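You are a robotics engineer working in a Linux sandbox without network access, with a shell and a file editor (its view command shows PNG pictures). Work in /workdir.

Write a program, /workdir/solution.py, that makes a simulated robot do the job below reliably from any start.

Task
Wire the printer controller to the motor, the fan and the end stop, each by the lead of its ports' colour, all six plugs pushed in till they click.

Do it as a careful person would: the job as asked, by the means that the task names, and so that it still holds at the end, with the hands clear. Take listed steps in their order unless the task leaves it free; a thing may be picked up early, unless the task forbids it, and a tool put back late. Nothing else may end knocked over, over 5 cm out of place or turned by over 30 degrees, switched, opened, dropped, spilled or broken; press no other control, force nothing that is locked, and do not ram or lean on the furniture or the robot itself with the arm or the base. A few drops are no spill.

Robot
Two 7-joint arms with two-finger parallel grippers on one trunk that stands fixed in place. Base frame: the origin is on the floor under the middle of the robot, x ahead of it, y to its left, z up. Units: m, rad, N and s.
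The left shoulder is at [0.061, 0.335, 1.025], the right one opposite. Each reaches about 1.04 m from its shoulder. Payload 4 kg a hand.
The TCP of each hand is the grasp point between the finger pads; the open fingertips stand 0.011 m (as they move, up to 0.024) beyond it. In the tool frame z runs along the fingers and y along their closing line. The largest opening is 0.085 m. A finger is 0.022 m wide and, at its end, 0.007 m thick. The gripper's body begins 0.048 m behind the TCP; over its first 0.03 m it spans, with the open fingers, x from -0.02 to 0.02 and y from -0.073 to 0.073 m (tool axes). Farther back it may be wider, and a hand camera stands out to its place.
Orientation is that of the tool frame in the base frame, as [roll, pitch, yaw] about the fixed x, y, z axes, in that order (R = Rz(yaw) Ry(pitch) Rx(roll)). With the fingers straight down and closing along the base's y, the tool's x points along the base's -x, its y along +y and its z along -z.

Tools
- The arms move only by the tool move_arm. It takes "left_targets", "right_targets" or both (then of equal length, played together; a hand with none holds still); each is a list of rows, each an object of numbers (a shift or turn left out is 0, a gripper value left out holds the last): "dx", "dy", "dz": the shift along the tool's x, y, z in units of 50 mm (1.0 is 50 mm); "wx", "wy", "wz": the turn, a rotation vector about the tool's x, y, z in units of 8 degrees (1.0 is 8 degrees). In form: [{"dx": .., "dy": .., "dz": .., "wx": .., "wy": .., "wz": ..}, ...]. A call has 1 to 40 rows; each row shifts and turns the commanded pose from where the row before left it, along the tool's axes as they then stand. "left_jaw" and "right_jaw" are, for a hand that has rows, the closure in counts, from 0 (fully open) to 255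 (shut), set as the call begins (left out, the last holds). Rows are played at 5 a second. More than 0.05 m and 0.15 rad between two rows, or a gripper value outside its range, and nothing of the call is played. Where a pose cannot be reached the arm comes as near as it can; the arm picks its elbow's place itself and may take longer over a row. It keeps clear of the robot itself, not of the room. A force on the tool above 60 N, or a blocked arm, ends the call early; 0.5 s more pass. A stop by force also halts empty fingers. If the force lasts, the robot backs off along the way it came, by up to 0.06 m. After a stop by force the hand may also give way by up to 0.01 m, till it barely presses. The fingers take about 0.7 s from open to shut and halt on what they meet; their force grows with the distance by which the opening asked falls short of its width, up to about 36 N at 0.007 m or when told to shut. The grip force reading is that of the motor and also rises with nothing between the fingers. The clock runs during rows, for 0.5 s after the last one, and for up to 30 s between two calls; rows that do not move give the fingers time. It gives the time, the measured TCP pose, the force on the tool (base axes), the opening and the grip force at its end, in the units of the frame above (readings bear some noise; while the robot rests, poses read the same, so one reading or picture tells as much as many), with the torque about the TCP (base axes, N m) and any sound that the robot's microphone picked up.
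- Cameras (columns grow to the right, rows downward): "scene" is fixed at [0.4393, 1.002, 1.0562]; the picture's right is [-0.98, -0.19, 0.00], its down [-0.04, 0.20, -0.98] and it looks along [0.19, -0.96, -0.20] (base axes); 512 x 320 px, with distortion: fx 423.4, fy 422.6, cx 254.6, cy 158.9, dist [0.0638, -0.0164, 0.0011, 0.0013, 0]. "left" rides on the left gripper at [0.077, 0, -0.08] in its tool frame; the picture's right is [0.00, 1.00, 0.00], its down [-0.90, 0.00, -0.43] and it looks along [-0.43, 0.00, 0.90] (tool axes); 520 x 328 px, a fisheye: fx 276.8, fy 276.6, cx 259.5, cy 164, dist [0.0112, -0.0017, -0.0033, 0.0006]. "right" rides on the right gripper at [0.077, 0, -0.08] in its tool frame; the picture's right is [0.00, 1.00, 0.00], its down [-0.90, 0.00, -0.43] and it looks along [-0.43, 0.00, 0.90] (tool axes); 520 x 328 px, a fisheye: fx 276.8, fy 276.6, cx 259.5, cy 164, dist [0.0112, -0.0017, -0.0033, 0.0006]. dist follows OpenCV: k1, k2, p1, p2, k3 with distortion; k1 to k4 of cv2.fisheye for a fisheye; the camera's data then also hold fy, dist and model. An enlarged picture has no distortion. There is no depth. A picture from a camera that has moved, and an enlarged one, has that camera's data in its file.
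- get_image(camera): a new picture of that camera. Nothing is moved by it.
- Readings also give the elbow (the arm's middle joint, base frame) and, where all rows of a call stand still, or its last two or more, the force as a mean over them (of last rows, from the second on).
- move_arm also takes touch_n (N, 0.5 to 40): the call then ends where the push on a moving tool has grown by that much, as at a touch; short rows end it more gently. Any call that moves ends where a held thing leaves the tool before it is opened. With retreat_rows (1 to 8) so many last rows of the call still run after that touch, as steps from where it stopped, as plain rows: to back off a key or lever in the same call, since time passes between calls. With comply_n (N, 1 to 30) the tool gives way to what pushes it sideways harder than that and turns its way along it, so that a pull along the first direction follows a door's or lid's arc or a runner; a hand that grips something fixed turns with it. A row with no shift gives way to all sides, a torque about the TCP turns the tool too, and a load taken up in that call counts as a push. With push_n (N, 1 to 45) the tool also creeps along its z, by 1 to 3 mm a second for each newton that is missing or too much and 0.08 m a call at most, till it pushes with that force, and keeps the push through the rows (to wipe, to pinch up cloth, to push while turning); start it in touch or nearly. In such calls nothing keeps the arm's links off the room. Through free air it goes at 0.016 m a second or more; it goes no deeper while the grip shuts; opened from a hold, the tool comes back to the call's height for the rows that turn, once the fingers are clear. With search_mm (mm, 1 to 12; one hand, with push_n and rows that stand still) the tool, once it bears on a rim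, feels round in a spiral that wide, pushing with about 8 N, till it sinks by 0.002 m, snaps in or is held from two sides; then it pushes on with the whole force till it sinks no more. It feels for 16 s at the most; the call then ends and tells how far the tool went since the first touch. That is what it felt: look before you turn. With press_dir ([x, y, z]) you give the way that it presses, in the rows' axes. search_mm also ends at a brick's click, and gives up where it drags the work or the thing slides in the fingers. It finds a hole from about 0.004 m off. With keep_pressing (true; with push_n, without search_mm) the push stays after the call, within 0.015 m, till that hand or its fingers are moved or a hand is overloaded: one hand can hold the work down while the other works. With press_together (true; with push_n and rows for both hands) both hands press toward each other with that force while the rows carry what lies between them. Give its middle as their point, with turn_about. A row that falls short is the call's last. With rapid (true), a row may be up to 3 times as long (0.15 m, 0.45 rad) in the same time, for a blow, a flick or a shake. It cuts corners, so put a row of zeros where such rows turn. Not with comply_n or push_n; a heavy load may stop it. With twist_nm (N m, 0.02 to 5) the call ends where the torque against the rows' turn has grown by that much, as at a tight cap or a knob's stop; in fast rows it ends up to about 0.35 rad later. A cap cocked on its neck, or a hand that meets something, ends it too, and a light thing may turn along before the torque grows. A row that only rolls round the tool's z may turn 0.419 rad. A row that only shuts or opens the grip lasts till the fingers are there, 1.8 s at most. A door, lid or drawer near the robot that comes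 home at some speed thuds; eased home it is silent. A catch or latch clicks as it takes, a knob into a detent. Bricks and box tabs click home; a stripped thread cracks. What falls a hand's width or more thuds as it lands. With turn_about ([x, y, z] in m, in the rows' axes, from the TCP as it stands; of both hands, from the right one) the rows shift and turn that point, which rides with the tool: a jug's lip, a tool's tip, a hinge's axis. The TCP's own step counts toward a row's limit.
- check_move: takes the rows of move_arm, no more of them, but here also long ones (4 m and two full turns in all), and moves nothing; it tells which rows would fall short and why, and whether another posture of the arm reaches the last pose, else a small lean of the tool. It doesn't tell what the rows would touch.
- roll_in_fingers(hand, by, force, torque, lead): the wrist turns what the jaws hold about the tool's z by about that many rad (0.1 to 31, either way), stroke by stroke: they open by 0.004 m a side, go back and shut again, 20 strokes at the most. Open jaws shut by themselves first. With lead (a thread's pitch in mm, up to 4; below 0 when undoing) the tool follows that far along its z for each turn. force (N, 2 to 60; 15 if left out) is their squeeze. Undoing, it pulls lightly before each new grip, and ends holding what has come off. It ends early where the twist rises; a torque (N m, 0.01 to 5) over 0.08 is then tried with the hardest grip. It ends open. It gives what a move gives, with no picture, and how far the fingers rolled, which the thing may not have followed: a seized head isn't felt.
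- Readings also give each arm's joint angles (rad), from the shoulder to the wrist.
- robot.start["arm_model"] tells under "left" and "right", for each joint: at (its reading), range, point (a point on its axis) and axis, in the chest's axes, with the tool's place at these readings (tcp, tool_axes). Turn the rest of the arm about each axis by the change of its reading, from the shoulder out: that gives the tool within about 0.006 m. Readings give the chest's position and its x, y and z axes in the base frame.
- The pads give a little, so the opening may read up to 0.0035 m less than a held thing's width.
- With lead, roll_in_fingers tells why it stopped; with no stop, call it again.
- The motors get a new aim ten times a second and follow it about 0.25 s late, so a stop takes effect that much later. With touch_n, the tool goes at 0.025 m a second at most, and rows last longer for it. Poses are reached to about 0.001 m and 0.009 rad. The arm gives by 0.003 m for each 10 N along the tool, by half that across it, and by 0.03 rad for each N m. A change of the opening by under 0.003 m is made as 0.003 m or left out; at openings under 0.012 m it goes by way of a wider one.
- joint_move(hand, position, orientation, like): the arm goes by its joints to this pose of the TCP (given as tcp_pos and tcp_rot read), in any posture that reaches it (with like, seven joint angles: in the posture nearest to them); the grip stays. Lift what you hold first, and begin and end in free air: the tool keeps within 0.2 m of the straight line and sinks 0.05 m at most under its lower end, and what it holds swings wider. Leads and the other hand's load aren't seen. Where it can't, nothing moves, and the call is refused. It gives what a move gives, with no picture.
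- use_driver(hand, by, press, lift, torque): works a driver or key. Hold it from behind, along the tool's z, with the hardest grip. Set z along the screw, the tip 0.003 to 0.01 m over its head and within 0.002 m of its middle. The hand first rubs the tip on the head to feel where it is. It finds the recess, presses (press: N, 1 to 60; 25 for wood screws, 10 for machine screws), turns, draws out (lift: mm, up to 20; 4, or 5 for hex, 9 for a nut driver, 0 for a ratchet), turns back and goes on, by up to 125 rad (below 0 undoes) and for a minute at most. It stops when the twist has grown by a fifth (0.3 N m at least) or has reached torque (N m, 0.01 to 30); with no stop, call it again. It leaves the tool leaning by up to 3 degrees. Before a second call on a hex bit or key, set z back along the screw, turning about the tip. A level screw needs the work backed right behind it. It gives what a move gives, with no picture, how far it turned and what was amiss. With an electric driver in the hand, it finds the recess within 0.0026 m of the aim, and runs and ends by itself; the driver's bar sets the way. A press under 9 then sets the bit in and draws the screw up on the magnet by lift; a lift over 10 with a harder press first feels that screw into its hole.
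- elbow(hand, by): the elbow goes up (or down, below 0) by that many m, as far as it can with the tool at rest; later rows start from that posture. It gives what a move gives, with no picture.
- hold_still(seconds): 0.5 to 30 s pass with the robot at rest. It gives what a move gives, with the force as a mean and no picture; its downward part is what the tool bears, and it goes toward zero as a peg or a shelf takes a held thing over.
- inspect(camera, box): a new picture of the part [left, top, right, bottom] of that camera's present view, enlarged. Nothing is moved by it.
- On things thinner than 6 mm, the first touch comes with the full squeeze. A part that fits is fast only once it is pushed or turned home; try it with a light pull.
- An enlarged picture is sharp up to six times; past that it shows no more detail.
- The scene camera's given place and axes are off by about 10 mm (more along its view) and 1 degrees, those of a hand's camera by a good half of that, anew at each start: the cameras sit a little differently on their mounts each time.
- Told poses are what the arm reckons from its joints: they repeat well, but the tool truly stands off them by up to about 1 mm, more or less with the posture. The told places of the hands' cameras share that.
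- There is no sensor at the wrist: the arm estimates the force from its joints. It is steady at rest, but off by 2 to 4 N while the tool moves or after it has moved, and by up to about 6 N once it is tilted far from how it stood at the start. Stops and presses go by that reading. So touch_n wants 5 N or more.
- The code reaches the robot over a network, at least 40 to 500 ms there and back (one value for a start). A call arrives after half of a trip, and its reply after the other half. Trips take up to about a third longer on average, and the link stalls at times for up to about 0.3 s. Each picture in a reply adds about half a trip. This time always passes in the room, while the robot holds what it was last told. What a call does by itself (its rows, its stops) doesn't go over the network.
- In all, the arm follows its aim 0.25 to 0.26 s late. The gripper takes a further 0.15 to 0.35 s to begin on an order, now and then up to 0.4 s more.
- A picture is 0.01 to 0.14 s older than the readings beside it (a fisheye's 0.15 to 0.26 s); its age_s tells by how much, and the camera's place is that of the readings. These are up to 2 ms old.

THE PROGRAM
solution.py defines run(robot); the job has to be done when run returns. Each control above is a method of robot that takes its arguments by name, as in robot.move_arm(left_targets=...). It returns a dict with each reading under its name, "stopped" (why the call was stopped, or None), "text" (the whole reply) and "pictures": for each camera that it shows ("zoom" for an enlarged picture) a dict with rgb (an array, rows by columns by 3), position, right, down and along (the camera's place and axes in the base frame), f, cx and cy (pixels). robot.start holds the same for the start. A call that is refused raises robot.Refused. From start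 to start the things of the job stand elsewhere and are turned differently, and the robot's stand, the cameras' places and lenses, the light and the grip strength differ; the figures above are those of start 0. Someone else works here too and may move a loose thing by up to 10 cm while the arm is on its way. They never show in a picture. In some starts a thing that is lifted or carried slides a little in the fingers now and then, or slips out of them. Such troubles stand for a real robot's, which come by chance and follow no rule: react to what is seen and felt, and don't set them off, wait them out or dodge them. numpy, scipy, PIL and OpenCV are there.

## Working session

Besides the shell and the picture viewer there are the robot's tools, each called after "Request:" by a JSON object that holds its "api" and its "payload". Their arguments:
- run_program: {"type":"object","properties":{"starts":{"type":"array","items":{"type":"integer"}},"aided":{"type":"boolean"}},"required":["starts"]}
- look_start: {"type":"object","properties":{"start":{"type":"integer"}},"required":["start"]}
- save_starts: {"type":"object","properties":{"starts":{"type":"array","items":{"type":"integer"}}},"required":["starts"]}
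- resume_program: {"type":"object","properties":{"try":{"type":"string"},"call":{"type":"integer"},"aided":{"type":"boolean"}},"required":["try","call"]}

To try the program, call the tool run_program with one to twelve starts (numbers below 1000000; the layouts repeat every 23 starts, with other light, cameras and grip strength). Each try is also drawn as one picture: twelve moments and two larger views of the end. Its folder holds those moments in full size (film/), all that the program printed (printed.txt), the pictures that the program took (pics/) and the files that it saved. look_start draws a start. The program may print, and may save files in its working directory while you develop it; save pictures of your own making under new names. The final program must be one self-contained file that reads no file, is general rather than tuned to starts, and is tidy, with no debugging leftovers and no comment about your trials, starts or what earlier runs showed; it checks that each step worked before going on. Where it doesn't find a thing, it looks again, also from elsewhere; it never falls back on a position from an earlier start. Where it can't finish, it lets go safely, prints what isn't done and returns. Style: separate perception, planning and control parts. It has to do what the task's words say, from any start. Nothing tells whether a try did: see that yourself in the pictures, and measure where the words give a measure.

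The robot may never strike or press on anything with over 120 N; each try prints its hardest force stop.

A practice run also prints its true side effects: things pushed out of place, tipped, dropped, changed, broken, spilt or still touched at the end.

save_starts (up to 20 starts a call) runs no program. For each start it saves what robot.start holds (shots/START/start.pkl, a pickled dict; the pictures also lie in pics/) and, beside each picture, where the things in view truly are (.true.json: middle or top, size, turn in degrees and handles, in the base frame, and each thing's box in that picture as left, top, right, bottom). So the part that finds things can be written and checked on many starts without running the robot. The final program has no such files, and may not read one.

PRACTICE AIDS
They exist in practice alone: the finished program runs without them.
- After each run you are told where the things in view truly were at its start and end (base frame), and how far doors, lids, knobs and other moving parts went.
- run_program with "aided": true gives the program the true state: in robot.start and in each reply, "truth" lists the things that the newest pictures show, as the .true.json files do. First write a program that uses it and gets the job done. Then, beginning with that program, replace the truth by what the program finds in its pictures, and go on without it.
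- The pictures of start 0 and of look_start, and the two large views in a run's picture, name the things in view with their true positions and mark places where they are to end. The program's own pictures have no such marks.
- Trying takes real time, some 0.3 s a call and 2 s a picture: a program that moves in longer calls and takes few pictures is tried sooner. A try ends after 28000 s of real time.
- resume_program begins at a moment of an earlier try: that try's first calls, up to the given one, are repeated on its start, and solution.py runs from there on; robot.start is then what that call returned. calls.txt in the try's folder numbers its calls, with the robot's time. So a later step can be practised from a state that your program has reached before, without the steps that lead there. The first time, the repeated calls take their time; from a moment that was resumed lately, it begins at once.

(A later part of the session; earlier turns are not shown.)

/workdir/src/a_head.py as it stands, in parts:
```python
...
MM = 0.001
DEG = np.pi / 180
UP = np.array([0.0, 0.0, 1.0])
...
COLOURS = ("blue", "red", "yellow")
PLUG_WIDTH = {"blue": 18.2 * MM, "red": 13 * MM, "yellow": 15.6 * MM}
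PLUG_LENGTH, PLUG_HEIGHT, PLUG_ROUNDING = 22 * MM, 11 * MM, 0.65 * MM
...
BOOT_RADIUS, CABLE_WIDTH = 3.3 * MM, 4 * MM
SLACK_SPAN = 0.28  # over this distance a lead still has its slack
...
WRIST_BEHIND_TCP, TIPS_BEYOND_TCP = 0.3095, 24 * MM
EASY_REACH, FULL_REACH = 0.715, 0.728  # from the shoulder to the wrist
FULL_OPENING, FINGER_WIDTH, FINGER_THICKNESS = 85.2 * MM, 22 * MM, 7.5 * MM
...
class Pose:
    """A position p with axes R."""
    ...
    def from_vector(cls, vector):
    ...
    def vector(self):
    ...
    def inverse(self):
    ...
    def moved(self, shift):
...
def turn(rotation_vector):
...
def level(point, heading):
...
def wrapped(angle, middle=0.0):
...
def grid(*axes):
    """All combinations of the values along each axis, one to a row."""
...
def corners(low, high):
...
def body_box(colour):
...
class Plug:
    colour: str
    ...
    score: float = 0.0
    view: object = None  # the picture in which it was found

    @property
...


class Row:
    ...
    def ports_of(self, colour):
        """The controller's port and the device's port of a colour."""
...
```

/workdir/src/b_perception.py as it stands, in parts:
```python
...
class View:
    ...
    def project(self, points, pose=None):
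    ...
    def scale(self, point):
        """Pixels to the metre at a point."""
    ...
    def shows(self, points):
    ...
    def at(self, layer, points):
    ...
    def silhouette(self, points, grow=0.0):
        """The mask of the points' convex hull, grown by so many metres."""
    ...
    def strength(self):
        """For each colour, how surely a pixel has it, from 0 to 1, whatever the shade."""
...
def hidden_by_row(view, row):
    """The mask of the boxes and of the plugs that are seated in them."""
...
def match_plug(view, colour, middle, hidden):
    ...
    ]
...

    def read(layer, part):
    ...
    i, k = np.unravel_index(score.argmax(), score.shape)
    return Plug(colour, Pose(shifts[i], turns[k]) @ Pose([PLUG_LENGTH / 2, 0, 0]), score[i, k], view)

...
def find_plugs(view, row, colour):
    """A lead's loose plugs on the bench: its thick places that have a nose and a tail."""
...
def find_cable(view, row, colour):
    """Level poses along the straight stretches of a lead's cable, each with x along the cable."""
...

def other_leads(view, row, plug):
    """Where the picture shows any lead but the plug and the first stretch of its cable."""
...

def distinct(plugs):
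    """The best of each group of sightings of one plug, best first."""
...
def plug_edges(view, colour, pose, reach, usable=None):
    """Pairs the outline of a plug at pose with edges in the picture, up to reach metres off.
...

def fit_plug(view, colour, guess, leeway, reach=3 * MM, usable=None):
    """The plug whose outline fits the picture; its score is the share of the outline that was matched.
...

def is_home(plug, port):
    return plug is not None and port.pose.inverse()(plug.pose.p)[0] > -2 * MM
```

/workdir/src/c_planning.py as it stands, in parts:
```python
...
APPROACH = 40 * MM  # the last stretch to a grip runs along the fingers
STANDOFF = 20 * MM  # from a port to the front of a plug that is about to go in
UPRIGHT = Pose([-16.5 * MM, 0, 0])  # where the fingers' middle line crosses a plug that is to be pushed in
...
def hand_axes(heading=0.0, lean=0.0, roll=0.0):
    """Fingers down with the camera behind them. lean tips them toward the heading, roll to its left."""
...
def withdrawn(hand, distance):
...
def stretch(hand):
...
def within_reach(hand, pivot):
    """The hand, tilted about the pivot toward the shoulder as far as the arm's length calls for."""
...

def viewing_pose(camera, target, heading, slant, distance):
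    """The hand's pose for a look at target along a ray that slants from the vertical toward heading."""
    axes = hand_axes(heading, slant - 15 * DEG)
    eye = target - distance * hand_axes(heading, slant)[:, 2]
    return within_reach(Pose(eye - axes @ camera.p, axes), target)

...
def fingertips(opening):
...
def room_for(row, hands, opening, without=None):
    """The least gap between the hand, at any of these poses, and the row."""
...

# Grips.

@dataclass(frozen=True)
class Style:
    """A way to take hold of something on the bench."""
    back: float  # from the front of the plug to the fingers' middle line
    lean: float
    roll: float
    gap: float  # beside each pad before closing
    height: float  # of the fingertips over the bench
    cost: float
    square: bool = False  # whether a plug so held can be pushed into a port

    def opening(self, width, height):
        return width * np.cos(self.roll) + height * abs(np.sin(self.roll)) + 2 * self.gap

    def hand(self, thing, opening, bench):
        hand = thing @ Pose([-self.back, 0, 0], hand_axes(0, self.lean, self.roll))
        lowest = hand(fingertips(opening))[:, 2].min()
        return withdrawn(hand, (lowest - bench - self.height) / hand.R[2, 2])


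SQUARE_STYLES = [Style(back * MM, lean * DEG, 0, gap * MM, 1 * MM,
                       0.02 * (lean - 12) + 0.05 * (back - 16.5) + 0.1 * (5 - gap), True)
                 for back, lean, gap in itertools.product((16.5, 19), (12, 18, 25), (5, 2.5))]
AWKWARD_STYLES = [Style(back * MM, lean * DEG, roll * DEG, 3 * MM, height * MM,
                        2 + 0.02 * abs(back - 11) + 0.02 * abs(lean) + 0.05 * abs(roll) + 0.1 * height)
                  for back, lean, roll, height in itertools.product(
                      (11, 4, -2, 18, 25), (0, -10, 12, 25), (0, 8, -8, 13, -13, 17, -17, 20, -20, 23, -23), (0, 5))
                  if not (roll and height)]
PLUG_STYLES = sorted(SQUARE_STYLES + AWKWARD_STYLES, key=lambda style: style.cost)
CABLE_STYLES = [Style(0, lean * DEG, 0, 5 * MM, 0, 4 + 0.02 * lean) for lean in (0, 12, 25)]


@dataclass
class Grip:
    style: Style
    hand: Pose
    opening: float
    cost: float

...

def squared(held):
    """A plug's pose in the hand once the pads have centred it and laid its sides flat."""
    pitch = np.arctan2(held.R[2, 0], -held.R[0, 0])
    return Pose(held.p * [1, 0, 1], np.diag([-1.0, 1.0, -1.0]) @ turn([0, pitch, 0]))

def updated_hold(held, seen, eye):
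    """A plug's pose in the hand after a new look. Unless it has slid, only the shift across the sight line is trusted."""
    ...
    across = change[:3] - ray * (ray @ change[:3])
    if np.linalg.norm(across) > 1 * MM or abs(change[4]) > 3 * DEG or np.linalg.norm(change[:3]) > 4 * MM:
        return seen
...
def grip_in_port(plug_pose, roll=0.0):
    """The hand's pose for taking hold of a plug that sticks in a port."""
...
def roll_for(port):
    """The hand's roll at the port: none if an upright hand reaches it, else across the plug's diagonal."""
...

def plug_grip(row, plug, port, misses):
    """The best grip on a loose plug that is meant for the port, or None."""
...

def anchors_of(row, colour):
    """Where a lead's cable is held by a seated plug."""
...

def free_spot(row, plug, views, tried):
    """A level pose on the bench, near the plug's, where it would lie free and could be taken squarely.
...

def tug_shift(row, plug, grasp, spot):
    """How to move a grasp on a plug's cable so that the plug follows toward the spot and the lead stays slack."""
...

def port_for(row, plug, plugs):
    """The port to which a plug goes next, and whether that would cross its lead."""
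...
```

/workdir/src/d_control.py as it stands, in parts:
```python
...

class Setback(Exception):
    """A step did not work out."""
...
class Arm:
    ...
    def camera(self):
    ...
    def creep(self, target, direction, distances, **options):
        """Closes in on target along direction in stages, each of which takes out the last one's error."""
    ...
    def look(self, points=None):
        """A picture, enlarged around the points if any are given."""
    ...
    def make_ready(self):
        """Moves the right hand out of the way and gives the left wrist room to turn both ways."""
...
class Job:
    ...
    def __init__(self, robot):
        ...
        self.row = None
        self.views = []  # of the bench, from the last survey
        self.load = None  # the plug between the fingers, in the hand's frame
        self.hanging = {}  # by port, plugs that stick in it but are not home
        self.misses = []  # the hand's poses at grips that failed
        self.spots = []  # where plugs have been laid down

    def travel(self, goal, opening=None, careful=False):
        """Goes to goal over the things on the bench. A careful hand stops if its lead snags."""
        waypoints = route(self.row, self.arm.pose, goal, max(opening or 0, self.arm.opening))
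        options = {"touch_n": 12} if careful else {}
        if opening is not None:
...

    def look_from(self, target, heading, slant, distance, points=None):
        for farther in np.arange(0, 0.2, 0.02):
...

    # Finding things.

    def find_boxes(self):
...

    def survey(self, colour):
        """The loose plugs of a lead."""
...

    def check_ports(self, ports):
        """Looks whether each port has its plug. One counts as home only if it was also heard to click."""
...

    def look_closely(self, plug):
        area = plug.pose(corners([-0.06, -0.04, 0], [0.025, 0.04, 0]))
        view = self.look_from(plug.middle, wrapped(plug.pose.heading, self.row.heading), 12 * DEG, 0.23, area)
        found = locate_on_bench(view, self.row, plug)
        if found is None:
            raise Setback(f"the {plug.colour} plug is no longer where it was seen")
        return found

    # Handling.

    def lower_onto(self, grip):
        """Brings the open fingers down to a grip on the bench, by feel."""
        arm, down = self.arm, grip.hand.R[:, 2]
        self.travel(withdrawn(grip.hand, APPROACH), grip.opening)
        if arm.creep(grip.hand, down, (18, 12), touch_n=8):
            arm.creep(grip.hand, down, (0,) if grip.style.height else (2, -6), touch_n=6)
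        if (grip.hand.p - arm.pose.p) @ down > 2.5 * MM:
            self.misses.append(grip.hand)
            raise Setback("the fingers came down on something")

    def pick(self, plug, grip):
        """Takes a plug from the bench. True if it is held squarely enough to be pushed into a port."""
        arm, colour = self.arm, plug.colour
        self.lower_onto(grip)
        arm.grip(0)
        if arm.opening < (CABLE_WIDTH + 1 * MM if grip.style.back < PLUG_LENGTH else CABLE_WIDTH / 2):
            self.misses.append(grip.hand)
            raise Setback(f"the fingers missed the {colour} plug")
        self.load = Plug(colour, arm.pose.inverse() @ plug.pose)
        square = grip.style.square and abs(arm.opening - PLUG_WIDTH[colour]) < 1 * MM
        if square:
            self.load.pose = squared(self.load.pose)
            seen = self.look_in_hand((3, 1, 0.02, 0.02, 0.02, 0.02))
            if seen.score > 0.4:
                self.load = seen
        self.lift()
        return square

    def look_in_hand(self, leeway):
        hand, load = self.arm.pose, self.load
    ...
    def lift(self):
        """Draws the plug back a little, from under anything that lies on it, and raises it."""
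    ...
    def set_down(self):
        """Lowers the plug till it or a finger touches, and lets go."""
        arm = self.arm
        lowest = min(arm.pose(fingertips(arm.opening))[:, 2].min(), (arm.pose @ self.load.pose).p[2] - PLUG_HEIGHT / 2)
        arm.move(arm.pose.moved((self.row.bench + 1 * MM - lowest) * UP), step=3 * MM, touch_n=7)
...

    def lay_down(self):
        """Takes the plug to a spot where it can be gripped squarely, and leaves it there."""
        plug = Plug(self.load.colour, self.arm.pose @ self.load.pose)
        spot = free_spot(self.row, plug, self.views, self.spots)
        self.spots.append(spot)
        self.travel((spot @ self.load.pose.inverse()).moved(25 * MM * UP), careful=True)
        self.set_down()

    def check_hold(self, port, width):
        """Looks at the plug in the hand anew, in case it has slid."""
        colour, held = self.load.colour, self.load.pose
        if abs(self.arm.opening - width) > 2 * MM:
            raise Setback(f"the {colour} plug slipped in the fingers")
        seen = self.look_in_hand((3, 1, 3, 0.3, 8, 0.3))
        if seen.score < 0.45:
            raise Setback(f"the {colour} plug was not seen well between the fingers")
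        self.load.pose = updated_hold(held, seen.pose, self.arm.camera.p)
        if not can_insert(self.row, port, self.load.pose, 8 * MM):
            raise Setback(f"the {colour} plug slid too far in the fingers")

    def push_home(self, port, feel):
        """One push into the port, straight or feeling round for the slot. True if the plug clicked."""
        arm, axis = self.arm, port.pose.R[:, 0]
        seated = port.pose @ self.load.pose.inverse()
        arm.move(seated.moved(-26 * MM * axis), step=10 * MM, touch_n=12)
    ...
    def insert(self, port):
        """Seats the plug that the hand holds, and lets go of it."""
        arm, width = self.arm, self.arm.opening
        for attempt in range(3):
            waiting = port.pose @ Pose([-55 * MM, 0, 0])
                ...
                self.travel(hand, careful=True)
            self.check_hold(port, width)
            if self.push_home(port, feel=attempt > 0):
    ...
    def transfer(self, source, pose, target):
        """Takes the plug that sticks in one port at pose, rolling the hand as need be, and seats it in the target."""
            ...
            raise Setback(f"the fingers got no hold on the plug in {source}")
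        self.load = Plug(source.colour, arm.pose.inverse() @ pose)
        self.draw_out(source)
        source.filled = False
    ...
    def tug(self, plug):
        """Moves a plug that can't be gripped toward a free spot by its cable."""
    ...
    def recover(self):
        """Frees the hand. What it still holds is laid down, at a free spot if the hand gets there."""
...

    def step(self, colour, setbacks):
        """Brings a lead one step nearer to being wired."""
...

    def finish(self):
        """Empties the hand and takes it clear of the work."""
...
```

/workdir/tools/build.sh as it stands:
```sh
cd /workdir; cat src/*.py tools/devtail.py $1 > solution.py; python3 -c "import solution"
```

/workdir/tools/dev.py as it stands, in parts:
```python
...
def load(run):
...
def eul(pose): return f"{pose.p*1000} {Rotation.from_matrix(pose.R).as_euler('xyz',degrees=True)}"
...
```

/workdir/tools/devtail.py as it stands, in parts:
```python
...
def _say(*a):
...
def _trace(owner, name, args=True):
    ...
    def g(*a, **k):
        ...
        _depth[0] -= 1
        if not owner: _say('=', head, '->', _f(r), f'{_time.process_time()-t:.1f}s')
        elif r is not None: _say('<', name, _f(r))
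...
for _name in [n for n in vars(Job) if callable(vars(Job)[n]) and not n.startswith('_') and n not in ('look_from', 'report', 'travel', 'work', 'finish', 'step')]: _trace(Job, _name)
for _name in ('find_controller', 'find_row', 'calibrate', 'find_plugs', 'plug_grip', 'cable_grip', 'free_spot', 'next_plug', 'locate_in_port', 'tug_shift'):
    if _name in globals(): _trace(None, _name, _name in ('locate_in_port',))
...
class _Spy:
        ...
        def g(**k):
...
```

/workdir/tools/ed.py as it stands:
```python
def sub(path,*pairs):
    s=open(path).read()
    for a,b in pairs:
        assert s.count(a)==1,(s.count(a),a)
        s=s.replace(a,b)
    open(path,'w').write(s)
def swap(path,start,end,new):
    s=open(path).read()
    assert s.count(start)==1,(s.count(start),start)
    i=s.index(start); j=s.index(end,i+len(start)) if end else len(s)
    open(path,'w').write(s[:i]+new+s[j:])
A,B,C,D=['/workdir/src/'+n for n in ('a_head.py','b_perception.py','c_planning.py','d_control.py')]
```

View /workdir/view/a.png

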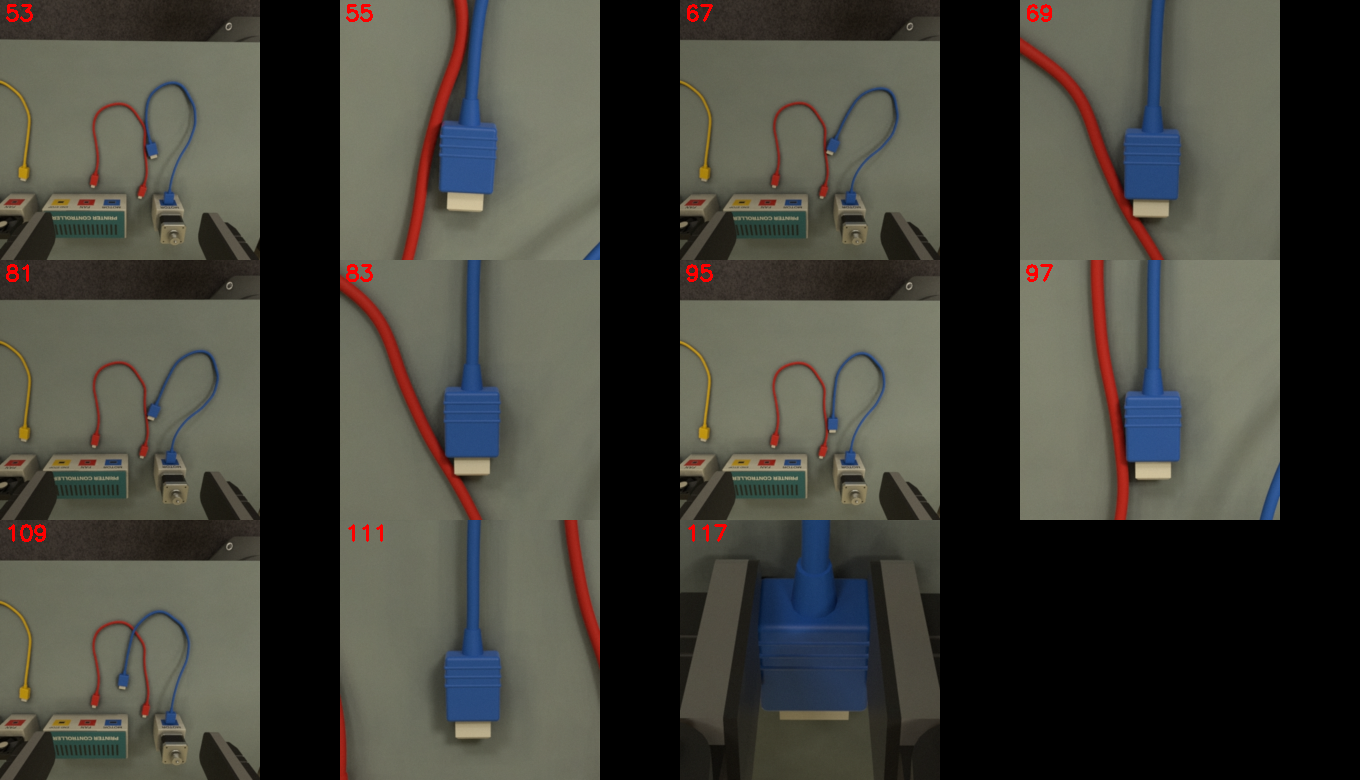

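```bash
cd /workdir && cp -r src /tmp/src_012 && python3 - <<'EOF'
exec(open('tools/ed.py').read())
sub(A,("    view: object = None  # the picture in which it was found\n","    views: tuple = ()  # the pictures in which it was found\n"))
sub(B,("score[i, k], view)","score[i, k], (view,))"))
swap(B,"def other_leads(view, row, plug):","def distinct(",'''def occupied(views, points):
    """For each point in space, whether it has a lead's colour in all the views that show it."""
    shown = np.array([view.shows(points) for view in views])
    coloured = np.array([view.at(view.leads, points) > 0.5 for view in views])
    return (coloured | ~shown).all(0) & shown.any(0)


def other_leads(view, row, plug):
    """Where the picture shows any lead but the plug and the first stretch of its cable."""
    own = view.silhouette(plug.pose(corners(*body_box(plug.colour))), 2 * MM)
    behind = view.silhouette(plug.pose(corners([-70 * MM, -9 * MM, -4 * MM], [-PLUG_LENGTH, 9 * MM, 2 * MM])))
    layers = [view.strength[colour] * ~(behind & (colour == plug.colour)) for colour in COLOURS]
    return np.max(layers, 0) * ~own * ~hidden_by_row(view, row)


''')
swap(B,"def fit_plug(","def is_home(",'''def fit_plug(views, colour, guess, leeway, reach=3 * MM, usable=None):
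    """The plug whose outline fits the pictures; its score is the share of the outline that was matched.

    leeway tells how far it may be from guess: along and about its own x, y and z.
    The pictures after the first may each be shifted a little.
    """
    leeway = np.r_[np.array(leeway) * np.repeat([MM, DEG], 3), [0.4 * MM] * (2 * len(views) - 2)]
    x = np.zeros(len(leeway))
    for reach in (reach, reach / 2, 1 * MM, 0.6 * MM, 0.5 * MM):
        edges = [plug_edges(view, colour, guess @ Pose.from_vector(x), reach, usable) for view in views]
        clear = np.concatenate([found[3] for found in edges])
        if clear.sum() < 12:
            return Plug(colour, guess, 0.0, views)

        def misfit(x):
            pose, shifts = guess @ Pose.from_vector(x), np.r_[0, 0, x[6:]].reshape(-1, 2)
            return np.concatenate([(((view.project(pose(points)) - edge) / view.scale(guess.p) + shift) * normals).sum(1)
                                   for view, shift, (points, edge, normals, _) in zip(views, shifts, edges)])[clear]

        def residuals(x):
            soft = misfit(x) / (0.3 * reach)
            return np.r_[np.sign(soft) * np.sqrt(np.log1p(soft ** 2) * 25 * len(views) / len(soft)), x / leeway]

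        x = least_squares(residuals, x, x_scale=leeway, max_nfev=15).x
    return Plug(colour, guess @ Pose.from_vector(x), np.sum(abs(misfit(x)) < 0.25 * MM) / len(clear), views)


def raised_guess(views, plug):
    """The height and pitch, along the first view's line of sight, at which all views agree best with a plug."""
    sight = views[0].pose.p - plug.middle
    inside = grid(np.array([-20, -14, -8, -2]) * MM, [-3 * MM, 3 * MM], [-3 * MM, 3 * MM])
    inside = np.vstack([inside, grid(np.arange(-36, -22, 2) * MM, [0], [0])])
    poses = [Pose(plug.middle + rise * sight / sight[2], plug.pose.R @ turn([0, pitch, 0])) @ Pose([along, 0, 0])
             for rise, pitch, along in grid(np.arange(0, 45, 2.5) * MM, np.arange(-20, 61, 10) * DEG,
                                            PLUG_LENGTH / 2 + np.array([-3, 0, 3]) * MM)]
    points = np.array([pose(inside) for pose in poses])
    agreement = sum(view.at(cv2.GaussianBlur(view.strength[plug.colour], (0, 0), 1.5 * MM * view.scale(plug.middle)),
                            points).mean(1) for view in views)
    return poses[agreement.argmax()]


def locate_loose(views, row, guess):
    """The loose plug near guess, or None. The first view is from above; the others tell if it is raised or tilted."""
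    rough = find_plugs(views[0], row, guess.colour)
    if not rough:
        return None
    rough = min(rough, key=lambda plug: np.linalg.norm(plug.middle - guess.middle))
    flat = fit_plug(views[:1], rough.colour, rough.pose, (3, 3, 0.02, 0.02, 0.02, 8))
    if flat.score < 0.9:
        raised = raised_guess(views, rough)
        starts = [flat.pose] + [raised @ Pose(R=turn([roll, 0, 0])) for roll in np.arange(-60, 91, 30) * DEG]
        free = max((fit_plug(views, rough.colour, start, (4, 3, 3, 20, 15, 10)) for start in starts),
                   key=lambda plug: plug.score)
        if np.abs((flat.pose.inverse() @ free.pose).vector()[2:5] / [1.2 * MM, 4 * DEG, 4 * DEG]).max() > 1:
            return Plug(free.colour, right_way_up(free.pose), free.score, views) if free.score > 0.4 else None
    return Plug(flat.colour, flat.pose, flat.score, views) if flat.score > 0.4 else None


def right_way_up(pose):
    """A plug is the same either way up; this is the pose with its z upward."""
    return pose if pose.R[2, 2] > 0 else Pose(pose.p, pose.R * [1, -1, -1])


def locate_in_hand(view, hand, opening, colour, held, leeway):
    """The plug between the pads, in the hand's frame, by those of its edges that stand free of them."""
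    def fit(guess):
        return fit_plug([view], colour, hand @ guess, leeway, 4 * MM,
                        usable=lambda points: abs(hand.inverse()(points)[:, 1]) < opening / 2 - 1 * MM)

    plug = fit(held)
    if plug.score < 0.6 and leeway[4] > 1:
        slides = grid(np.array([-6, 0, 6]) * MM, [0], [0], [0], np.array([-15, 0, 15]) * DEG, [0])
        plug = max((fit(held @ Pose.from_vector(slide)) for slide in slides), key=lambda plug: plug.score)
    return Plug(colour, hand.inverse() @ plug.pose, plug.score)


def locate_in_port(view, port):
    """The plug that is in the port, wholly or in part, or None."""
    fits = [fit_plug([view], port.colour, port.pose @ Pose([-out, 0, 0]), (3, 1, 0.3, 1, 2, 5), 2.5 * MM,
                     usable=lambda points: port.pose.inverse()(points)[:, 0] < -7 * MM)
            for out in (0, 4 * MM)]
    plug = max(fits, key=lambda plug: plug.score)
    return plug if plug.score > 0.5 else None


''')
swap(C,"# Grips.","def squared(",'''# Grips.

@dataclass(frozen=True)
class Style:
    """A way to take hold of something on the bench, in that thing's frame."""
    back: float  # from the front of the plug to the fingers' middle line
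    lean: float
    roll: float
    gap: float  # beside each pad before closing
    height: float  # of the fingertips over the bench; 0 is by touch
    cost: float


def styles(backs, leans, rolls):
    """Styles from millimetres and degrees, cheapest first. High ones pass over a cable that lies beside the plug."""
    found = []
    for back, lean, roll in itertools.product(backs, leans, rolls):
        for gap, height in ((2.5, 0),) if roll else itertools.product((5, 2.5), (1, 4.5)):
            cost = (0.06 * abs(back - 16.5) + 0.012 * abs(lean - 12) + 0.06 * abs(roll) + 0.1 * (5 - gap)
                    + 0.1 * max(height - 1, 0))
            found.append(Style(back * MM, lean * DEG, roll * DEG, gap * MM, height * MM, cost))
    return sorted(found, key=lambda style: style.cost)


ROLLS = (0, 8, -8, 13, -13, 17, -17, 20, -20)
DIRECT_STYLES = styles((14, 16.5, 19, 22), (0, 6, 12, 18, 25), ROLLS)  # these may also serve to push a plug in
MOVING_STYLES = styles((-2, 4, 11, 18, 25), (-20, -10, 0, 12, 25, 35), ROLLS)
CABLE_STYLES = [Style(0, lean * DEG, 0, 5 * MM, 0, 0.02 * lean) for lean in (0, 12, 25)]


@dataclass
class Grip:
    style: Style
    hand: Pose
    opening: float  # before closing
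    width: float  # the most that the opening can be once the fingers have closed
    cost: float


def count_near(pose, others, distance):
    return sum(np.linalg.norm(pose.p - other.p) < distance for other in others)


def place_grip(style, thing, width, height, bench):
    """The grip of a style on a thing, as deep as the bench allows; None if the pads would hardly reach its sides."""
    span = width * np.cos(style.roll) + height * abs(np.sin(style.roll))
    opening = span + 2 * style.gap
    hand = thing @ Pose([-style.back, 0, 0], hand_axes(0, style.lean, style.roll))
    if hand.R[2, 2] > -0.7:
        return None
    too_low = bench + style.height - hand(fingertips(opening))[:, 2].min()
    hand = withdrawn(hand, max(too_low / -hand.R[2, 2], TIPS_BEYOND_TCP - 6 * MM))
    tips = thing.inverse()(hand(grid([0], [-span / 2, span / 2], [TIPS_BEYOND_TCP])))
    bite = height / 2 - tips[:, 2].max()
    if height > CABLE_WIDTH and bite < (0.5 * MM if style.roll else 3 * MM):
        return None
    return Grip(style, hand, opening, span, style.cost + 0.25 * max(6 - bite / MM, 0) * (height > CABLE_WIDTH))


def clutter(grip, views):
    """A cost for the leads that the fingers would land on, pinch or enclose."""
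    along, rise = np.linspace(-1, 1, 9) * FINGER_WIDTH / 2, np.array([0.5, 2, 4, 6, 9, 13, 17, 21, 25, 29, 33]) * MM
    aside = np.linspace(grip.width / 2 + 1.8 * MM, grip.opening / 2 + FINGER_THICKNESS + 0.5 * MM, 6)
    beside = grid(along, np.r_[-aside, aside], TIPS_BEYOND_TCP - rise)
    above = grid(along, np.linspace(-1, 1, 7) * grip.width / 2, TIPS_BEYOND_TCP - rise[-4:])
    inner = np.where(abs(beside[:, 1]) < grip.opening / 2 + FINGER_THICKNESS / 2, 1.5, 0.5)
    return (40 * np.mean(occupied(views, grip.hand(beside)) * inner)
            + 5 * np.mean(occupied(views, grip.hand(above))))


def is_clear(row, grip):
    way = [withdrawn(grip.hand, distance) for distance in (0, APPROACH / 2, APPROACH)]
    return max(map(stretch, way)) < FULL_REACH and room_for(row, way, grip.opening) > 3 * MM


def best_grip(grips, row, views, misses, suits=lambda grip: True, limit=7.0):
    """The cheapest grip that suits and for which there is room, or None. misses are hand poses at grips that failed."""
    best = None
    for grip in filter(None, grips):
        if grip.cost >= limit or stretch(grip.hand) > FULL_REACH:
            continue
        grip.cost += 1.5 * count_near(grip.hand, misses, 3 * MM) + 1.2 * count_near(grip.hand, misses, 14 * MM)
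        grip.cost += clutter(grip, views) if views else 0
        if grip.cost < limit and is_clear(row, grip) and suits(grip):
            best, limit = grip, grip.cost
    return best


def direct_grip(row, plug, port, views, misses):
    """The best grip with which a loose plug can be taken and pushed into the port, or None."""
    grips = (place_grip(style, plug.pose, PLUG_WIDTH[plug.colour], PLUG_HEIGHT, row.bench) for style in DIRECT_STYLES)
    return best_grip(grips, row, views, misses, lambda grip: can_insert(row, port, squared(grip.hand.inverse() @ plug.pose)))


def moving_grip(row, plug, misses):
    """The best grip with which a loose plug can be moved, across its width or its height, or None."""
    sides = [(plug.pose, PLUG_WIDTH[plug.colour], PLUG_HEIGHT),
             (right_way_up(plug.pose @ Pose(R=turn([np.pi / 2, 0, 0]))), PLUG_HEIGHT, PLUG_WIDTH[plug.colour])]
    grips = (place_grip(style, *side, row.bench) for style in MOVING_STYLES for side in sides)
    return best_grip(grips, row, plug.views, misses)


def cable_grip(row, plug, view, misses):
    """The best grip on a plug's cable, as near to the plug as may be, or None."""
    grips = []
    for pose in find_cable(view, row, plug.colour):
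        distance = np.linalg.norm(pose.p - plug.pose([-45 * MM, 0, 0]))
        for heading, style in itertools.product(pose.heading + np.array([0, np.pi]), CABLE_STYLES):
            if distance < 0.16 and abs(wrapped(heading - row.heading)) < 110 * DEG:
                grips.append(place_grip(style, level(pose.p, heading), CABLE_WIDTH + 4 * MM, 0, row.bench))
                grips[-1].cost += distance / 0.05
    return best_grip(grips, row, [view], misses, limit=12.0)


def can_insert(row, port, held, margin=0.0):
    """Whether the hand can seat a plug that it holds at the pose held."""
    seated = port.pose @ held.inverse()
    waiting = port.pose @ Pose([-STANDOFF, 0, 0]) @ held.inverse()
    return (max(stretch(seated), stretch(waiting)) < EASY_REACH + margin
            and room_for(row, [seated], PLUG_WIDTH[port.colour], without=port) > 1.5 * MM - margin / 4)


''')
sub(C,('''    pitch = np.arctan2(held.R[2, 0], -held.R[0, 0])
    return Pose(held.p * [1, 0, 1], np''','''    pitch = np.arctan2(held.R[2, 0], -held.R[0, 0])
    return Pose(held.p * [1, 0, 1], np'''))
swap(C,"def plug_grip(","def anchors_of(","")
swap(C,"def free_spot(","def tug_shift(",'''def free_spot(row, plug, others, views, tried):
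    """A level pose on the bench, near the plug's, where it would lie free and within reach, with its lead uncrossed.

    others are the other loose plugs; tried are spots where plugs have been laid before.
    """
    hand = withdrawn(Pose(UPRIGHT.p, hand_axes()), TIPS_BEYOND_TCP)
    area = grid(np.arange(-50, 12, 3) * MM, np.arange(-27, 28, 3) * MM, [0])
    obstacles = [other_leads(view, row, plug) for view in views]
    anchors = anchors_of(row, plug.colour)
    mates = anchors + [other.middle for other in others if other.colour == plug.colour]
    across = row.frame.R[:, 1]
    empty = [port.pose.p for port in row.ports_of(plug.colour) if not port.filled]
    side = np.sign(((empty[0] if anchors else plug.middle) - mates[0]) @ across) if mates else 0
    spots = []
    for x, y, angle in grid(np.arange(-130, -30, 10) * MM, np.arange(-220, 221, 10) * MM, np.array([0, -20, 20]) * DEG):
        spot = row.frame @ level([x, y, PLUG_HEIGHT / 2], angle)
        distance, too_far = np.linalg.norm(spot.p - plug.pose.p), max(stretch(spot @ hand) - EASY_REACH, 0)
        if distance > 0.25 or too_far > 45 * MM:
            continue
        crowd = np.max([view.at(layer, spot(area)) * view.shows(spot(area))
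                        for view, layer in zip(views, obstacles)], 0).mean()
        taut = sum(max(np.linalg.norm(spot([-50 * MM, 0, 0]) - anchor) - 0.7 * SLACK_SPAN, 0) for anchor in anchors)
        crossed = sum(max(50 * MM - side * (spot.p - mate) @ across, 0) for mate in mates[:1])
        spots.append((distance + too_far + 2 * crowd + 5 * taut + 5 * crossed + 0.03 * abs(angle)
                      + 0.1 * count_near(spot, tried, 20 * MM) + 0.1 * (distance < 25 * MM), spot))
    return min(spots, key=lambda spot: spot[0], default=(0, plug.pose))[1]


''')
swap(C,"def port_for(",None,'''def mate_of(plug, plugs):
    return next((other for other in plugs if other.colour == plug.colour and other is not plug), None)


def port_for(row, plug, plugs):
    """The port to which a plug goes next, and whether that would cross its lead."""
    controller, device = row.ports_of(plug.colour)
    if controller.filled or device.filled:
        return (device if controller.filled else controller), False
    mate = mate_of(plug, plugs)
    reference = mate.middle if mate else (controller.pose.p + device.pose.p) / 2
    on_device_side = (plug.middle - reference) @ (device.pose.p - controller.pose.p) > 0
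    if roll_for(device):
        return controller, not on_device_side
    return (device if on_device_side else controller), False


def covered_by(row, port, plug, plugs):
    """How many loose plugs would lie under the raised stretch of cable once this plug is seated."""
    controller, device = row.ports_of(plug.colour)
    if roll_for(device) and not device.filled:
        port = device
    mate = mate_of(plug, plugs)
    first, second = port.pose, mate.pose if mate else (device if port is controller else controller).pose
    points = [first([-25 * MM, 0, 0]), first([-0.16, 0, 0]), second([-0.16, 0, 0]), second([-25 * MM, 0, 0])]
    share = np.linspace(0, 0.35, 20)[:, None]
    leg = sum(weight * share ** k * (1 - share) ** (3 - k) * points[k] for k, weight in enumerate((1, 3, 3, 1)))
    return sum(np.linalg.norm((leg - other.middle)[:, :2], axis=1).min() < 25 * MM
               for other in plugs if other.colour != plug.colour)


def next_plug(row, plugs, misses, attempts):
    """The loose plug to take next, with its port. attempts counts the steps spent on each lead so far.

    The leads are completed in the order of COLOURS, but first ends go in when it suits: those for far ports early,
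    and none over another loose plug if that can be helped. A plug that has to be moved first is seen to early,
    while its other end is free to follow.
    """
    def cost(plug):
        port, crossed = port_for(row, plug, plugs)
        controller, device = row.ports_of(plug.colour)
        begun = controller.filled or device.filled
        out_of_turn = begun and any(not port.filled for earlier in COLOURS[:COLOURS.index(plug.colour)]
                                    for port in row.ports_of(earlier))
        grip = direct_grip(row, plug, port, (), misses)
        if grip is None:
            effort = 3 if begun else -3
        else:
            effort = min(0.3 * clutter(grip, plug.views), 1) + covered_by(row, port, plug, plugs) + 6 * crossed
        far = 40 * max(stretch(grip_in_port(device.pose)) - 0.7, 0) * (not begun and bool(roll_for(device)))
        return effort - far + 20 * out_of_turn - 0.3 * begun + 2 * max(attempts[plug.colour] - 4, 0)

    plug = min(plugs, key=cost)
    return plug, port_for(row, plug, plugs)[0]


''')

sub(D,("        self.views = []  # of the bench, from the last survey\n","        self.views = []  # of the bench, from the last survey\n        self.plugs = []  # the loose plugs that it found, but for the one in work\n"),
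 ("        self.spots = []  # where plugs have been laid down\n","        self.spots = []  # where plugs have been laid down\n        self.attempts = dict.fromkeys(COLOURS, 0)\n"))
swap(D,"    def look_from(self","    # Finding things.",'''    def look_from(self, target, heading, slant, distance, points=None, roll=0.0):
        for farther in np.arange(0, 0.2, 0.02):
            hand = viewing_pose(self.arm.camera, target, heading, slant, distance + farther, roll)
            if room_for(self.row, [hand], FULL_OPENING) > 15 * MM and hand(fingertips(FULL_OPENING))[:, 2].min() > self.row.bench + 0.05:
                break
        self.travel(hand, FULL_OPENING)
        return self.arm.look(points)

''')
sub(C,('''def viewing_pose(camera, target, heading, slant, distance):
    """The hand's pose for a look at target along a ray that slants from the vertical toward heading."""
    axes = hand_axes(heading, slant - 15 * DEG)
    eye = target - distance * hand_axes(heading, slant)[:, 2]
''','''def viewing_pose(camera, target, heading, slant, distance, roll=0.0):
    """The hand's pose for a look at target along a ray that slants toward heading and rolls to its left."""
    axes = hand_axes(heading, slant - 15 * DEG, roll)
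    eye = target - distance * hand_axes(heading, slant, roll)[:, 2]
'''))
swap(D,"    def survey(self, colour):","    def check_ports",'''    def survey(self):
        """The loose plugs of the leads that are not done."""
        row = self.row
        wanted = {colour: sum(not port.filled for port in row.ports_of(colour)) for colour in COLOURS}
        found = {colour: [] for colour in COLOURS if wanted[colour]}
        stations = [(-0.11, -0.12, 0), (-0.11, 0.12, 0), (-0.04, 0.26, 0), (-0.04, -0.26, 0), (-0.03, 0, 0), (-0.24, 0, 0)]
        stations[:2] = sorted(stations[:2], key=lambda station: np.linalg.norm(row.frame(station) - self.arm.pose.p))
        self.views = []
        for station in stations:
            area = row.frame(station + corners([-0.15, -0.2, 0], [0.15, 0.2, 0]))
            self.views.append(self.look_from(row.frame(station), row.heading, 15 * DEG, 0.37, area))
            found = {colour: distinct(plugs + find_plugs(self.views[-1], row, colour))[:wanted[colour]]
                     for colour, plugs in found.items()}
            if sum(plug.score > 0.7 for plugs in found.values() for plug in plugs) == sum(wanted.values()):
                break
        return sum(found.values(), [])

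''')
swap(D,"    def look_closely(self, plug):","    # Handling.",'''    def look_closely(self, plug):
        """The plug as seen from above and from both sides."""
        area = plug.pose(corners([-0.06, -0.035, 0], [0.025, 0.035, 0.03]))
        views = [self.look_from(plug.middle, plug.pose.heading, 10 * DEG, 0.23, area, roll * DEG) for roll in (35, -35, 0)]
        found = locate_loose(views[::-1], self.row, plug)
        if found is None:
            raise Setback(f"the {plug.colour} plug was not found on a close look")
        return found

''')
swap(D,"    def lower_onto(self, grip):","    def look_in_hand(",'''    def lower_onto(self, grip):
        """Brings the open fingers down to a grip on the bench, by feel."""
        arm, down = self.arm, grip.hand.R[:, 2]
        self.travel(withdrawn(grip.hand, APPROACH), grip.opening)
        if arm.creep(grip.hand, down, (18, 12), touch_n=8):
            arm.creep(grip.hand, down, (0,) if grip.style.height else (2, -3), touch_n=6)
        if (grip.hand.p - arm.pose.p) @ down > 3 * MM:
            self.misses.append(grip.hand)
            raise Setback("the fingers came down on something")

    def pick(self, plug, grip):
        """Takes a plug from the bench and lifts it."""
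        arm, colour = self.arm, plug.colour
        self.lower_onto(grip)
        arm.grip(0)
        if not PLUG_HEIGHT - 2 * MM < arm.opening < grip.width + 1.5 * MM:
            self.misses.append(grip.hand)
            raise Setback(f"the fingers did not close on the {colour} plug alone")
        self.load = Plug(colour, arm.pose.inverse() @ plug.pose)
        if abs(self.load.pose.R[1, 1]) > 0.7:
            self.load.pose = squared(self.load.pose)
        if not grip.style.roll and abs(plug.pose.R[2, 2] - 1) < 1e-4:
            seen = self.look_in_hand((3, 1, 0.02, 0.02, 0.02, 0.02))
            self.load = seen if seen.score > 0.4 else self.load
        self.lift()

''')
swap(D,"    def lay_down(self):","    def push_home(",'''    def lay_down(self):
        """Takes the plug to a spot where it can be gripped well, and leaves it there."""
        hand = self.arm.pose
        plug = Plug(self.load.colour, hand @ self.load.pose)
        spot = free_spot(self.row, self.taken, self.plugs, self.views, self.spots)
        self.spots.append(spot)
        hand = level(spot.p, spot.heading - plug.pose.heading) @ hand.moved(-plug.pose.p)
        self.travel(within_reach(hand, spot.p).moved(25 * MM * UP), careful=True)
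        self.set_down()

    def check_hold(self, port):
        """Looks at the plug in the hand anew, in case it has slid or rolled."""
        colour, held = self.load.colour, self.load.pose
        if self.arm.opening < PLUG_WIDTH[colour] - 1.5 * MM:
            raise Setback(f"the {colour} plug slipped in the fingers")
        askew = self.arm.opening > PLUG_WIDTH[colour] + 0.35 * MM
        seen = self.look_in_hand((3, 1, 3, 8 if askew else 0.3, 8, 0.3))
        if seen.score < 0.45:
            raise Setback(f"the {colour} plug was not seen well between the fingers")
        self.load.pose = updated_hold(held, seen.pose, self.arm.camera.p)
        if not can_insert(self.row, port, self.load.pose, 8 * MM):
            raise Setback(f"the {colour} plug slid too far in the fingers")

''')
sub(C,("or abs(change[4]) > 3 * DEG or","or abs(change[3:]).max() > 3 * DEG or"))
sub(D,("        arm, width = self.arm, self.arm.opening\n        for attempt","        arm = self.arm\n        for attempt"),
 ("self.check_hold(port, width)","self.check_hold(port)"),
 ("spot = free_spot(self.row, plug, self.views, self.spots)\n        self.lower_onto","spot = free_spot(self.row, plug, self.plugs, self.views, self.spots)\n        self.lower_onto"),
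 ("        self.load = Plug(source.colour, arm.pose.inverse() @ pose)\n","        self.taken, self.load = Plug(source.colour, pose), Plug(source.colour, arm.pose.inverse() @ pose)\n"),
 ("        self.load = Plug(colour, arm.pose.inverse() @ plug.pose)\n","        self.taken, self.load = plug, Plug(colour, arm.pose.inverse() @ plug.pose)\n"),
 ("        self.hanging = {}  #","        self.taken = None  # that plug where it was taken up\n        self.hanging = {}  #"),
 ('options = {"touch_n": 12} if careful','options = {"touch_n": 10} if careful'))
swap(D,"    def step(self, colour, setbacks):","    def finish(self):",'''    def step(self):
        """Brings one plug nearer to its port."""
        row = self.row
        for port in row.ports:
            plug = self.hanging.pop(port, None)
            if plug:
                self.colour = port.colour
                return self.transfer(port, plug.pose, port)
        for self.colour in COLOURS:
            controller, device = row.ports_of(self.colour)
            if controller.filled and not device.filled and roll_for(device) and self.attempts[self.colour] < 12:
                return self.transfer(controller, controller.pose, device)
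        plugs = self.survey()
        if not plugs:
            raise Setback("no loose plug was found")
        plug, port = next_plug(row, plugs, self.misses, self.attempts)
        self.colour, self.plugs = plug.colour, [other for other in plugs if other is not plug]
        plug = self.look_closely(plug)
        if grip := direct_grip(row, plug, port, plug.views, self.misses):
            self.pick(plug, grip)
            self.insert(port)
        elif grip := moving_grip(row, plug, self.misses):
            self.pick(plug, grip)
            self.lay_down()
        else:
            self.tug(plug)

    def work(self):
        self.arm.make_ready()
        self.find_boxes()
        ports = self.row.ports
        for _ in range(MOST_STEPS):
            try:
                self.step()
                unsure = ports if all(port.filled for port in ports) else []
            except Setback as setback:
                print(f"Setback: {setback}.")
                self.recover()
                unsure = self.row.ports_of(self.colour)
            self.attempts[self.colour] += 1
            self.check_ports(unsure)
            if all(port.filled for port in ports):
                break

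''')
sub(D,("class Setback(Exception):","MOST_STEPS = 20\n\n\nclass Setback(Exception):"))
sub('/workdir/tools/devtail.py',("'plug_grip', ","'direct_grip', 'moving_grip', 'locate_loose', "),("        if not owner: _say('='","        if not owner and name == 'direct_grip' and not a[3]: return r\n        if not owner: _say('='"))
EOF
sh tools/build.sh; python3 - <<'EOF'
exec(open('/workdir/tools/dev.py').read())
import time
L=load('012_start9')
row=L[53]['row']
for k in (55,192,207):
    v=L[k]['view']; row=L[k]['row']
    c='blue' if k==55 else 'yellow'
    for p in find_plugs(v,row,c):
        p=fit_plug([v],c,p.pose,(3,3,.02,.02,.02,8))
        for views in ((),(v,)):
            t=time.time(); g=direct_grip(row,p,row.ports_of(c)[0],views,[])
            print(k,eul(p.pose),g and (np.array([g.style.back/MM,g.style.lean/DEG,g.style.roll/DEG,g.style.gap/MM,g.style.height/MM]),round(g.cost,2)),round(time.time()-t,2))
print(len(DIRECT_STYLES),len(MOVING_STYLES))
# which leans / backs are insertable at each port
for port in row.ports:
    port.filled=False
for port in row.ports:
    out=[]
    for s in DIRECT_STYLES:
        if s.roll or s.gap<4*MM: continue
        th=level([0,0,row.bench+PLUG_HEIGHT/2],0); g=place_grip(s,th,PLUG_WIDTH[port.colour],PLUG_HEIGHT,row.bench)
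        if g and can_insert(row,port,squared(g.hand.inverse()@th)): out.append((round(s.back/MM),round(s.lean/DEG),round(s.height/MM)))
    print(port,sorted(out))
EOF
```

```text
55 [492.11 157.67 745.9 ] [ -0.    -0.   106.95] (array([16.5, 12. ,  0. ,  5. ,  1. ]), 0.0) 0.03
55 [492.11 157.67 745.9 ] [ -0.    -0.   106.95] (array([22. , 25. ,  8. ,  2.5,  0. ]), np.float64(6.06)) 0.09
192 [852.32 175.27 745.9 ] [-0.   -0.   72.97] (array([ 16.5,   0. , -17. ,   2.5,   0. ]), np.float64(2.22)) 0.04
192 [852.32 175.27 745.9 ] [-0.   -0.   72.97] (array([ 14. ,   0. , -17. ,   2.5,   0. ]), np.float64(5.13)) 0.05
207 [693.73 197.96 745.9 ] [ 0.    0.   94.74] (array([16.5, 12. ,  0. ,  5. ,  1. ]), 0.0) 0.03
207 [693.73 197.96 745.9 ] [ 0.    0.   94.74] (array([22. , 25. ,  0. ,  2.5,  1. ]), np.float64(6.41)) 0.09
207 [742.27 196.01 745.9 ] [ 0.   -0.   32.53] (array([16.5, 12. ,  0. ,  5. ,  1. ]), 0.0) 0.02
207 [742.27 196.01 745.9 ] [ 0.   -0.   32.53] (array([19., 18.,  0.,  5.,  1.]), np.float64(2.81)) 0.09
240 360
the controller's blue port [(14, 0, 1), (14, 0, 4), (14, 6, 1), (14, 6, 4), (14, 12, 1), (14, 12, 4), (14, 18, 1), (14, 18, 4), (14, 25, 1), (16, 0, 1), (16, 0, 4), (16, 6, 1), (16, 6, 4), (16, 12, 1), (16, 12, 4), (16, 18, 1), (16, 18, 4), (16, 25, 1), (19, 0, 1), (19, 0, 4), (19, 6, 1), (19, 6, 4), (19, 12, 1), (19, 12, 4), (19, 18, 1), (19, 18, 4), (19, 25, 1), (22, 0, 1), (22, 0, 4), (22, 6, 1), (22, 6, 4), (22, 12, 1), (22, 12, 4), (22, 18, 1), (22, 18, 4), (22, 25, 1)]
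the controller's red port [(14, 0, 1), (14, 0, 4), (14, 6, 1), (14, 6, 4), (14, 12, 1), (14, 12, 4), (14, 18, 1), (14, 18, 4), (14, 25, 1), (16, 0, 1), (16, 0, 4), (16, 6, 1), (16, 6, 4), (16, 12, 1), (16, 12, 4), (16, 18, 1), (16, 18, 4), (16, 25, 1), (19, 0, 1), (19, 0, 4), (19, 6, 1), (19, 6, 4), (19, 12, 1), (19, 12, 4), (19, 18, 1), (19, 18, 4), (19, 25, 1), (22, 0, 1), (22, 0, 4), (22, 6, 1), (22, 6, 4), (22, 12, 1), (22, 12, 4), (22, 18, 1), (22, 18, 4), (22, 25, 1)]
the controller's yellow port [(14, 0, 1), (14, 0, 4), (14, 6, 1), (14, 6, 4), (14, 12, 1), (14, 12, 4), (14, 18, 1), (14, 18, 4), (14, 25, 1), (16, 0, 1), (16, 0, 4), (16, 6, 1), (16, 6, 4), (16, 12, 1), (16, 12, 4), (16, 18, 1), (16, 18, 4), (16, 25, 1), (19, 0, 1), (19, 0, 4), (19, 6, 1), (19, 6, 4), (19, 12, 1), (19, 12, 4), (19, 18, 1), (19, 18, 4), (19, 25, 1), (22, 0, 1), (22, 0, 4), (22, 6, 1), (22, 6, 4), (22, 12, 1), (22, 12, 4), (22, 18, 1), (22, 18, 4), (22, 25, 1)]
the motor's blue port [(14, 6, 4), (14, 12, 1), (14, 12, 4), (14, 18, 1), (14, 18, 4), (14, 25, 1), (16, 6, 1), (16, 6, 4), (16, 12, 1), (16, 12, 4), (16, 18, 1), (16, 18, 4), (16, 25, 1), (19, 0, 1), (19, 0, 4), (19, 6, 1), (19, 6, 4), (19, 12, 1), (19, 12, 4), (19, 18, 1), (19, 18, 4), (19, 25, 1), (22, 0, 1), (22, 0, 4), (22, 6, 1), (22, 6, 4), (22, 12, 1), (22, 12, 4), (22, 18, 1), (22, 18, 4), (22, 25, 1)]
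the fan's red port [(14, 0, 1), (14, 0, 4), (16, 0, 1), (16, 0, 4), (19, 0, 1)]
the end stop's yellow port []
```

```bash
cd /workdir && python3 - <<'EOF'
exec(open('tools/ed.py').read())
swap(B,"def occupied(views, points):","def distinct(",'''def other_leads(view, row, plug):
    """Where the picture shows any lead but the plug and the first stretch of its cable."""
    own = view.silhouette(plug.pose(corners(*body_box(plug.colour))), 2 * MM)
    own |= view.silhouette(plug.pose(corners([-70 * MM, -9 * MM, -4 * MM], [-PLUG_LENGTH, 9 * MM, 2 * MM])))
    layers = [view.strength[colour] * ~(own & (colour == plug.colour)) for colour in COLOURS]
    return np.max(layers, 0) * ~hidden_by_row(view, row)


class Surroundings:
    """The space that leads take up around a plug, carved out of the views."""

    def __init__(self, views, row, plug):
        self.views = views
        self.others = [other_leads(view, row, plug) for view in views]
        self.top = plug.pose(corners(*body_box(plug.colour)))[:, 2].max()

    def occupied(self, points):
        """Whether each point has a lead's colour in all views that show it. Low ones may be hidden by the plug."""
        shown = np.array([view.shows(points) for view in self.views])
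        coloured = np.array([np.where(points[:, 2] > self.top, view.at(others, points), view.at(view.leads, points))
                             for view, others in zip(self.views, self.others)]) > 0.5
        return (coloured | ~shown).all(0) & shown.any(0)


''')
sub(C,("def clutter(grip, views):","def clutter(grip, around):"),
 ("np.mean(occupied(views, grip.hand(beside)) * inner)\n            + 5 * np.mean(occupied(views, grip.hand(above))))","np.mean(around.occupied(grip.hand(beside)) * inner)\n            + 5 * np.mean(around.occupied(grip.hand(above))))"),
 ("def best_grip(grips, row, views, misses,","def best_grip(grips, row, around, misses,"),
 ("clutter(grip, views) if views else 0","clutter(grip, around) if around else 0"),
 ("def direct_grip(row, plug, port, views, misses):","def direct_grip(row, plug, port, around, misses):"),
 ("return best_grip(grips, row, views, misses, lambda","return best_grip(grips, row, around, misses, lambda"),
 ("def moving_grip(row, plug, misses):","def moving_grip(row, plug, around, misses):"),
 ("best_grip(grips, row, plug.views, misses)","best_grip(grips, row, around, misses)"),
 ("best_grip(grips, row, [view], misses, limit=12.0)","best_grip(grips, row, Surroundings([view], row, plug), misses, limit=12.0)"),
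 ("direct_grip(row, plug, port, (), misses)","direct_grip(row, plug, port, None, misses)"),
 ("            effort = min(0.3 * clutter(grip, plug.views), 1) + covered_by","            effort = min(0.3 * clutter(grip, Surroundings(plug.views, row, plug)), 1)\n            effort += covered_by"),
 ("1.5 * MM - margin / 4)","1.5 * MM - margin / 6)"))
sub(D,("        if grip := direct_grip(row, plug, port, plug.views, self.misses):","        around = Surroundings(plug.views, row, plug)\n        if grip := direct_grip(row, plug, port, around, self.misses):"),
 ("moving_grip(row, plug, self.misses)","moving_grip(row, plug, around, self.misses)"),
 ("        self.attempts = dict","        self.colour = COLOURS[0]  # of the lead in work\n        self.attempts = dict"),
 ("MOST_STEPS = 20","MOST_STEPS = 14"))
EOF
sh tools/build.sh; python3 --version
```

```text
Python 3.13.15
```

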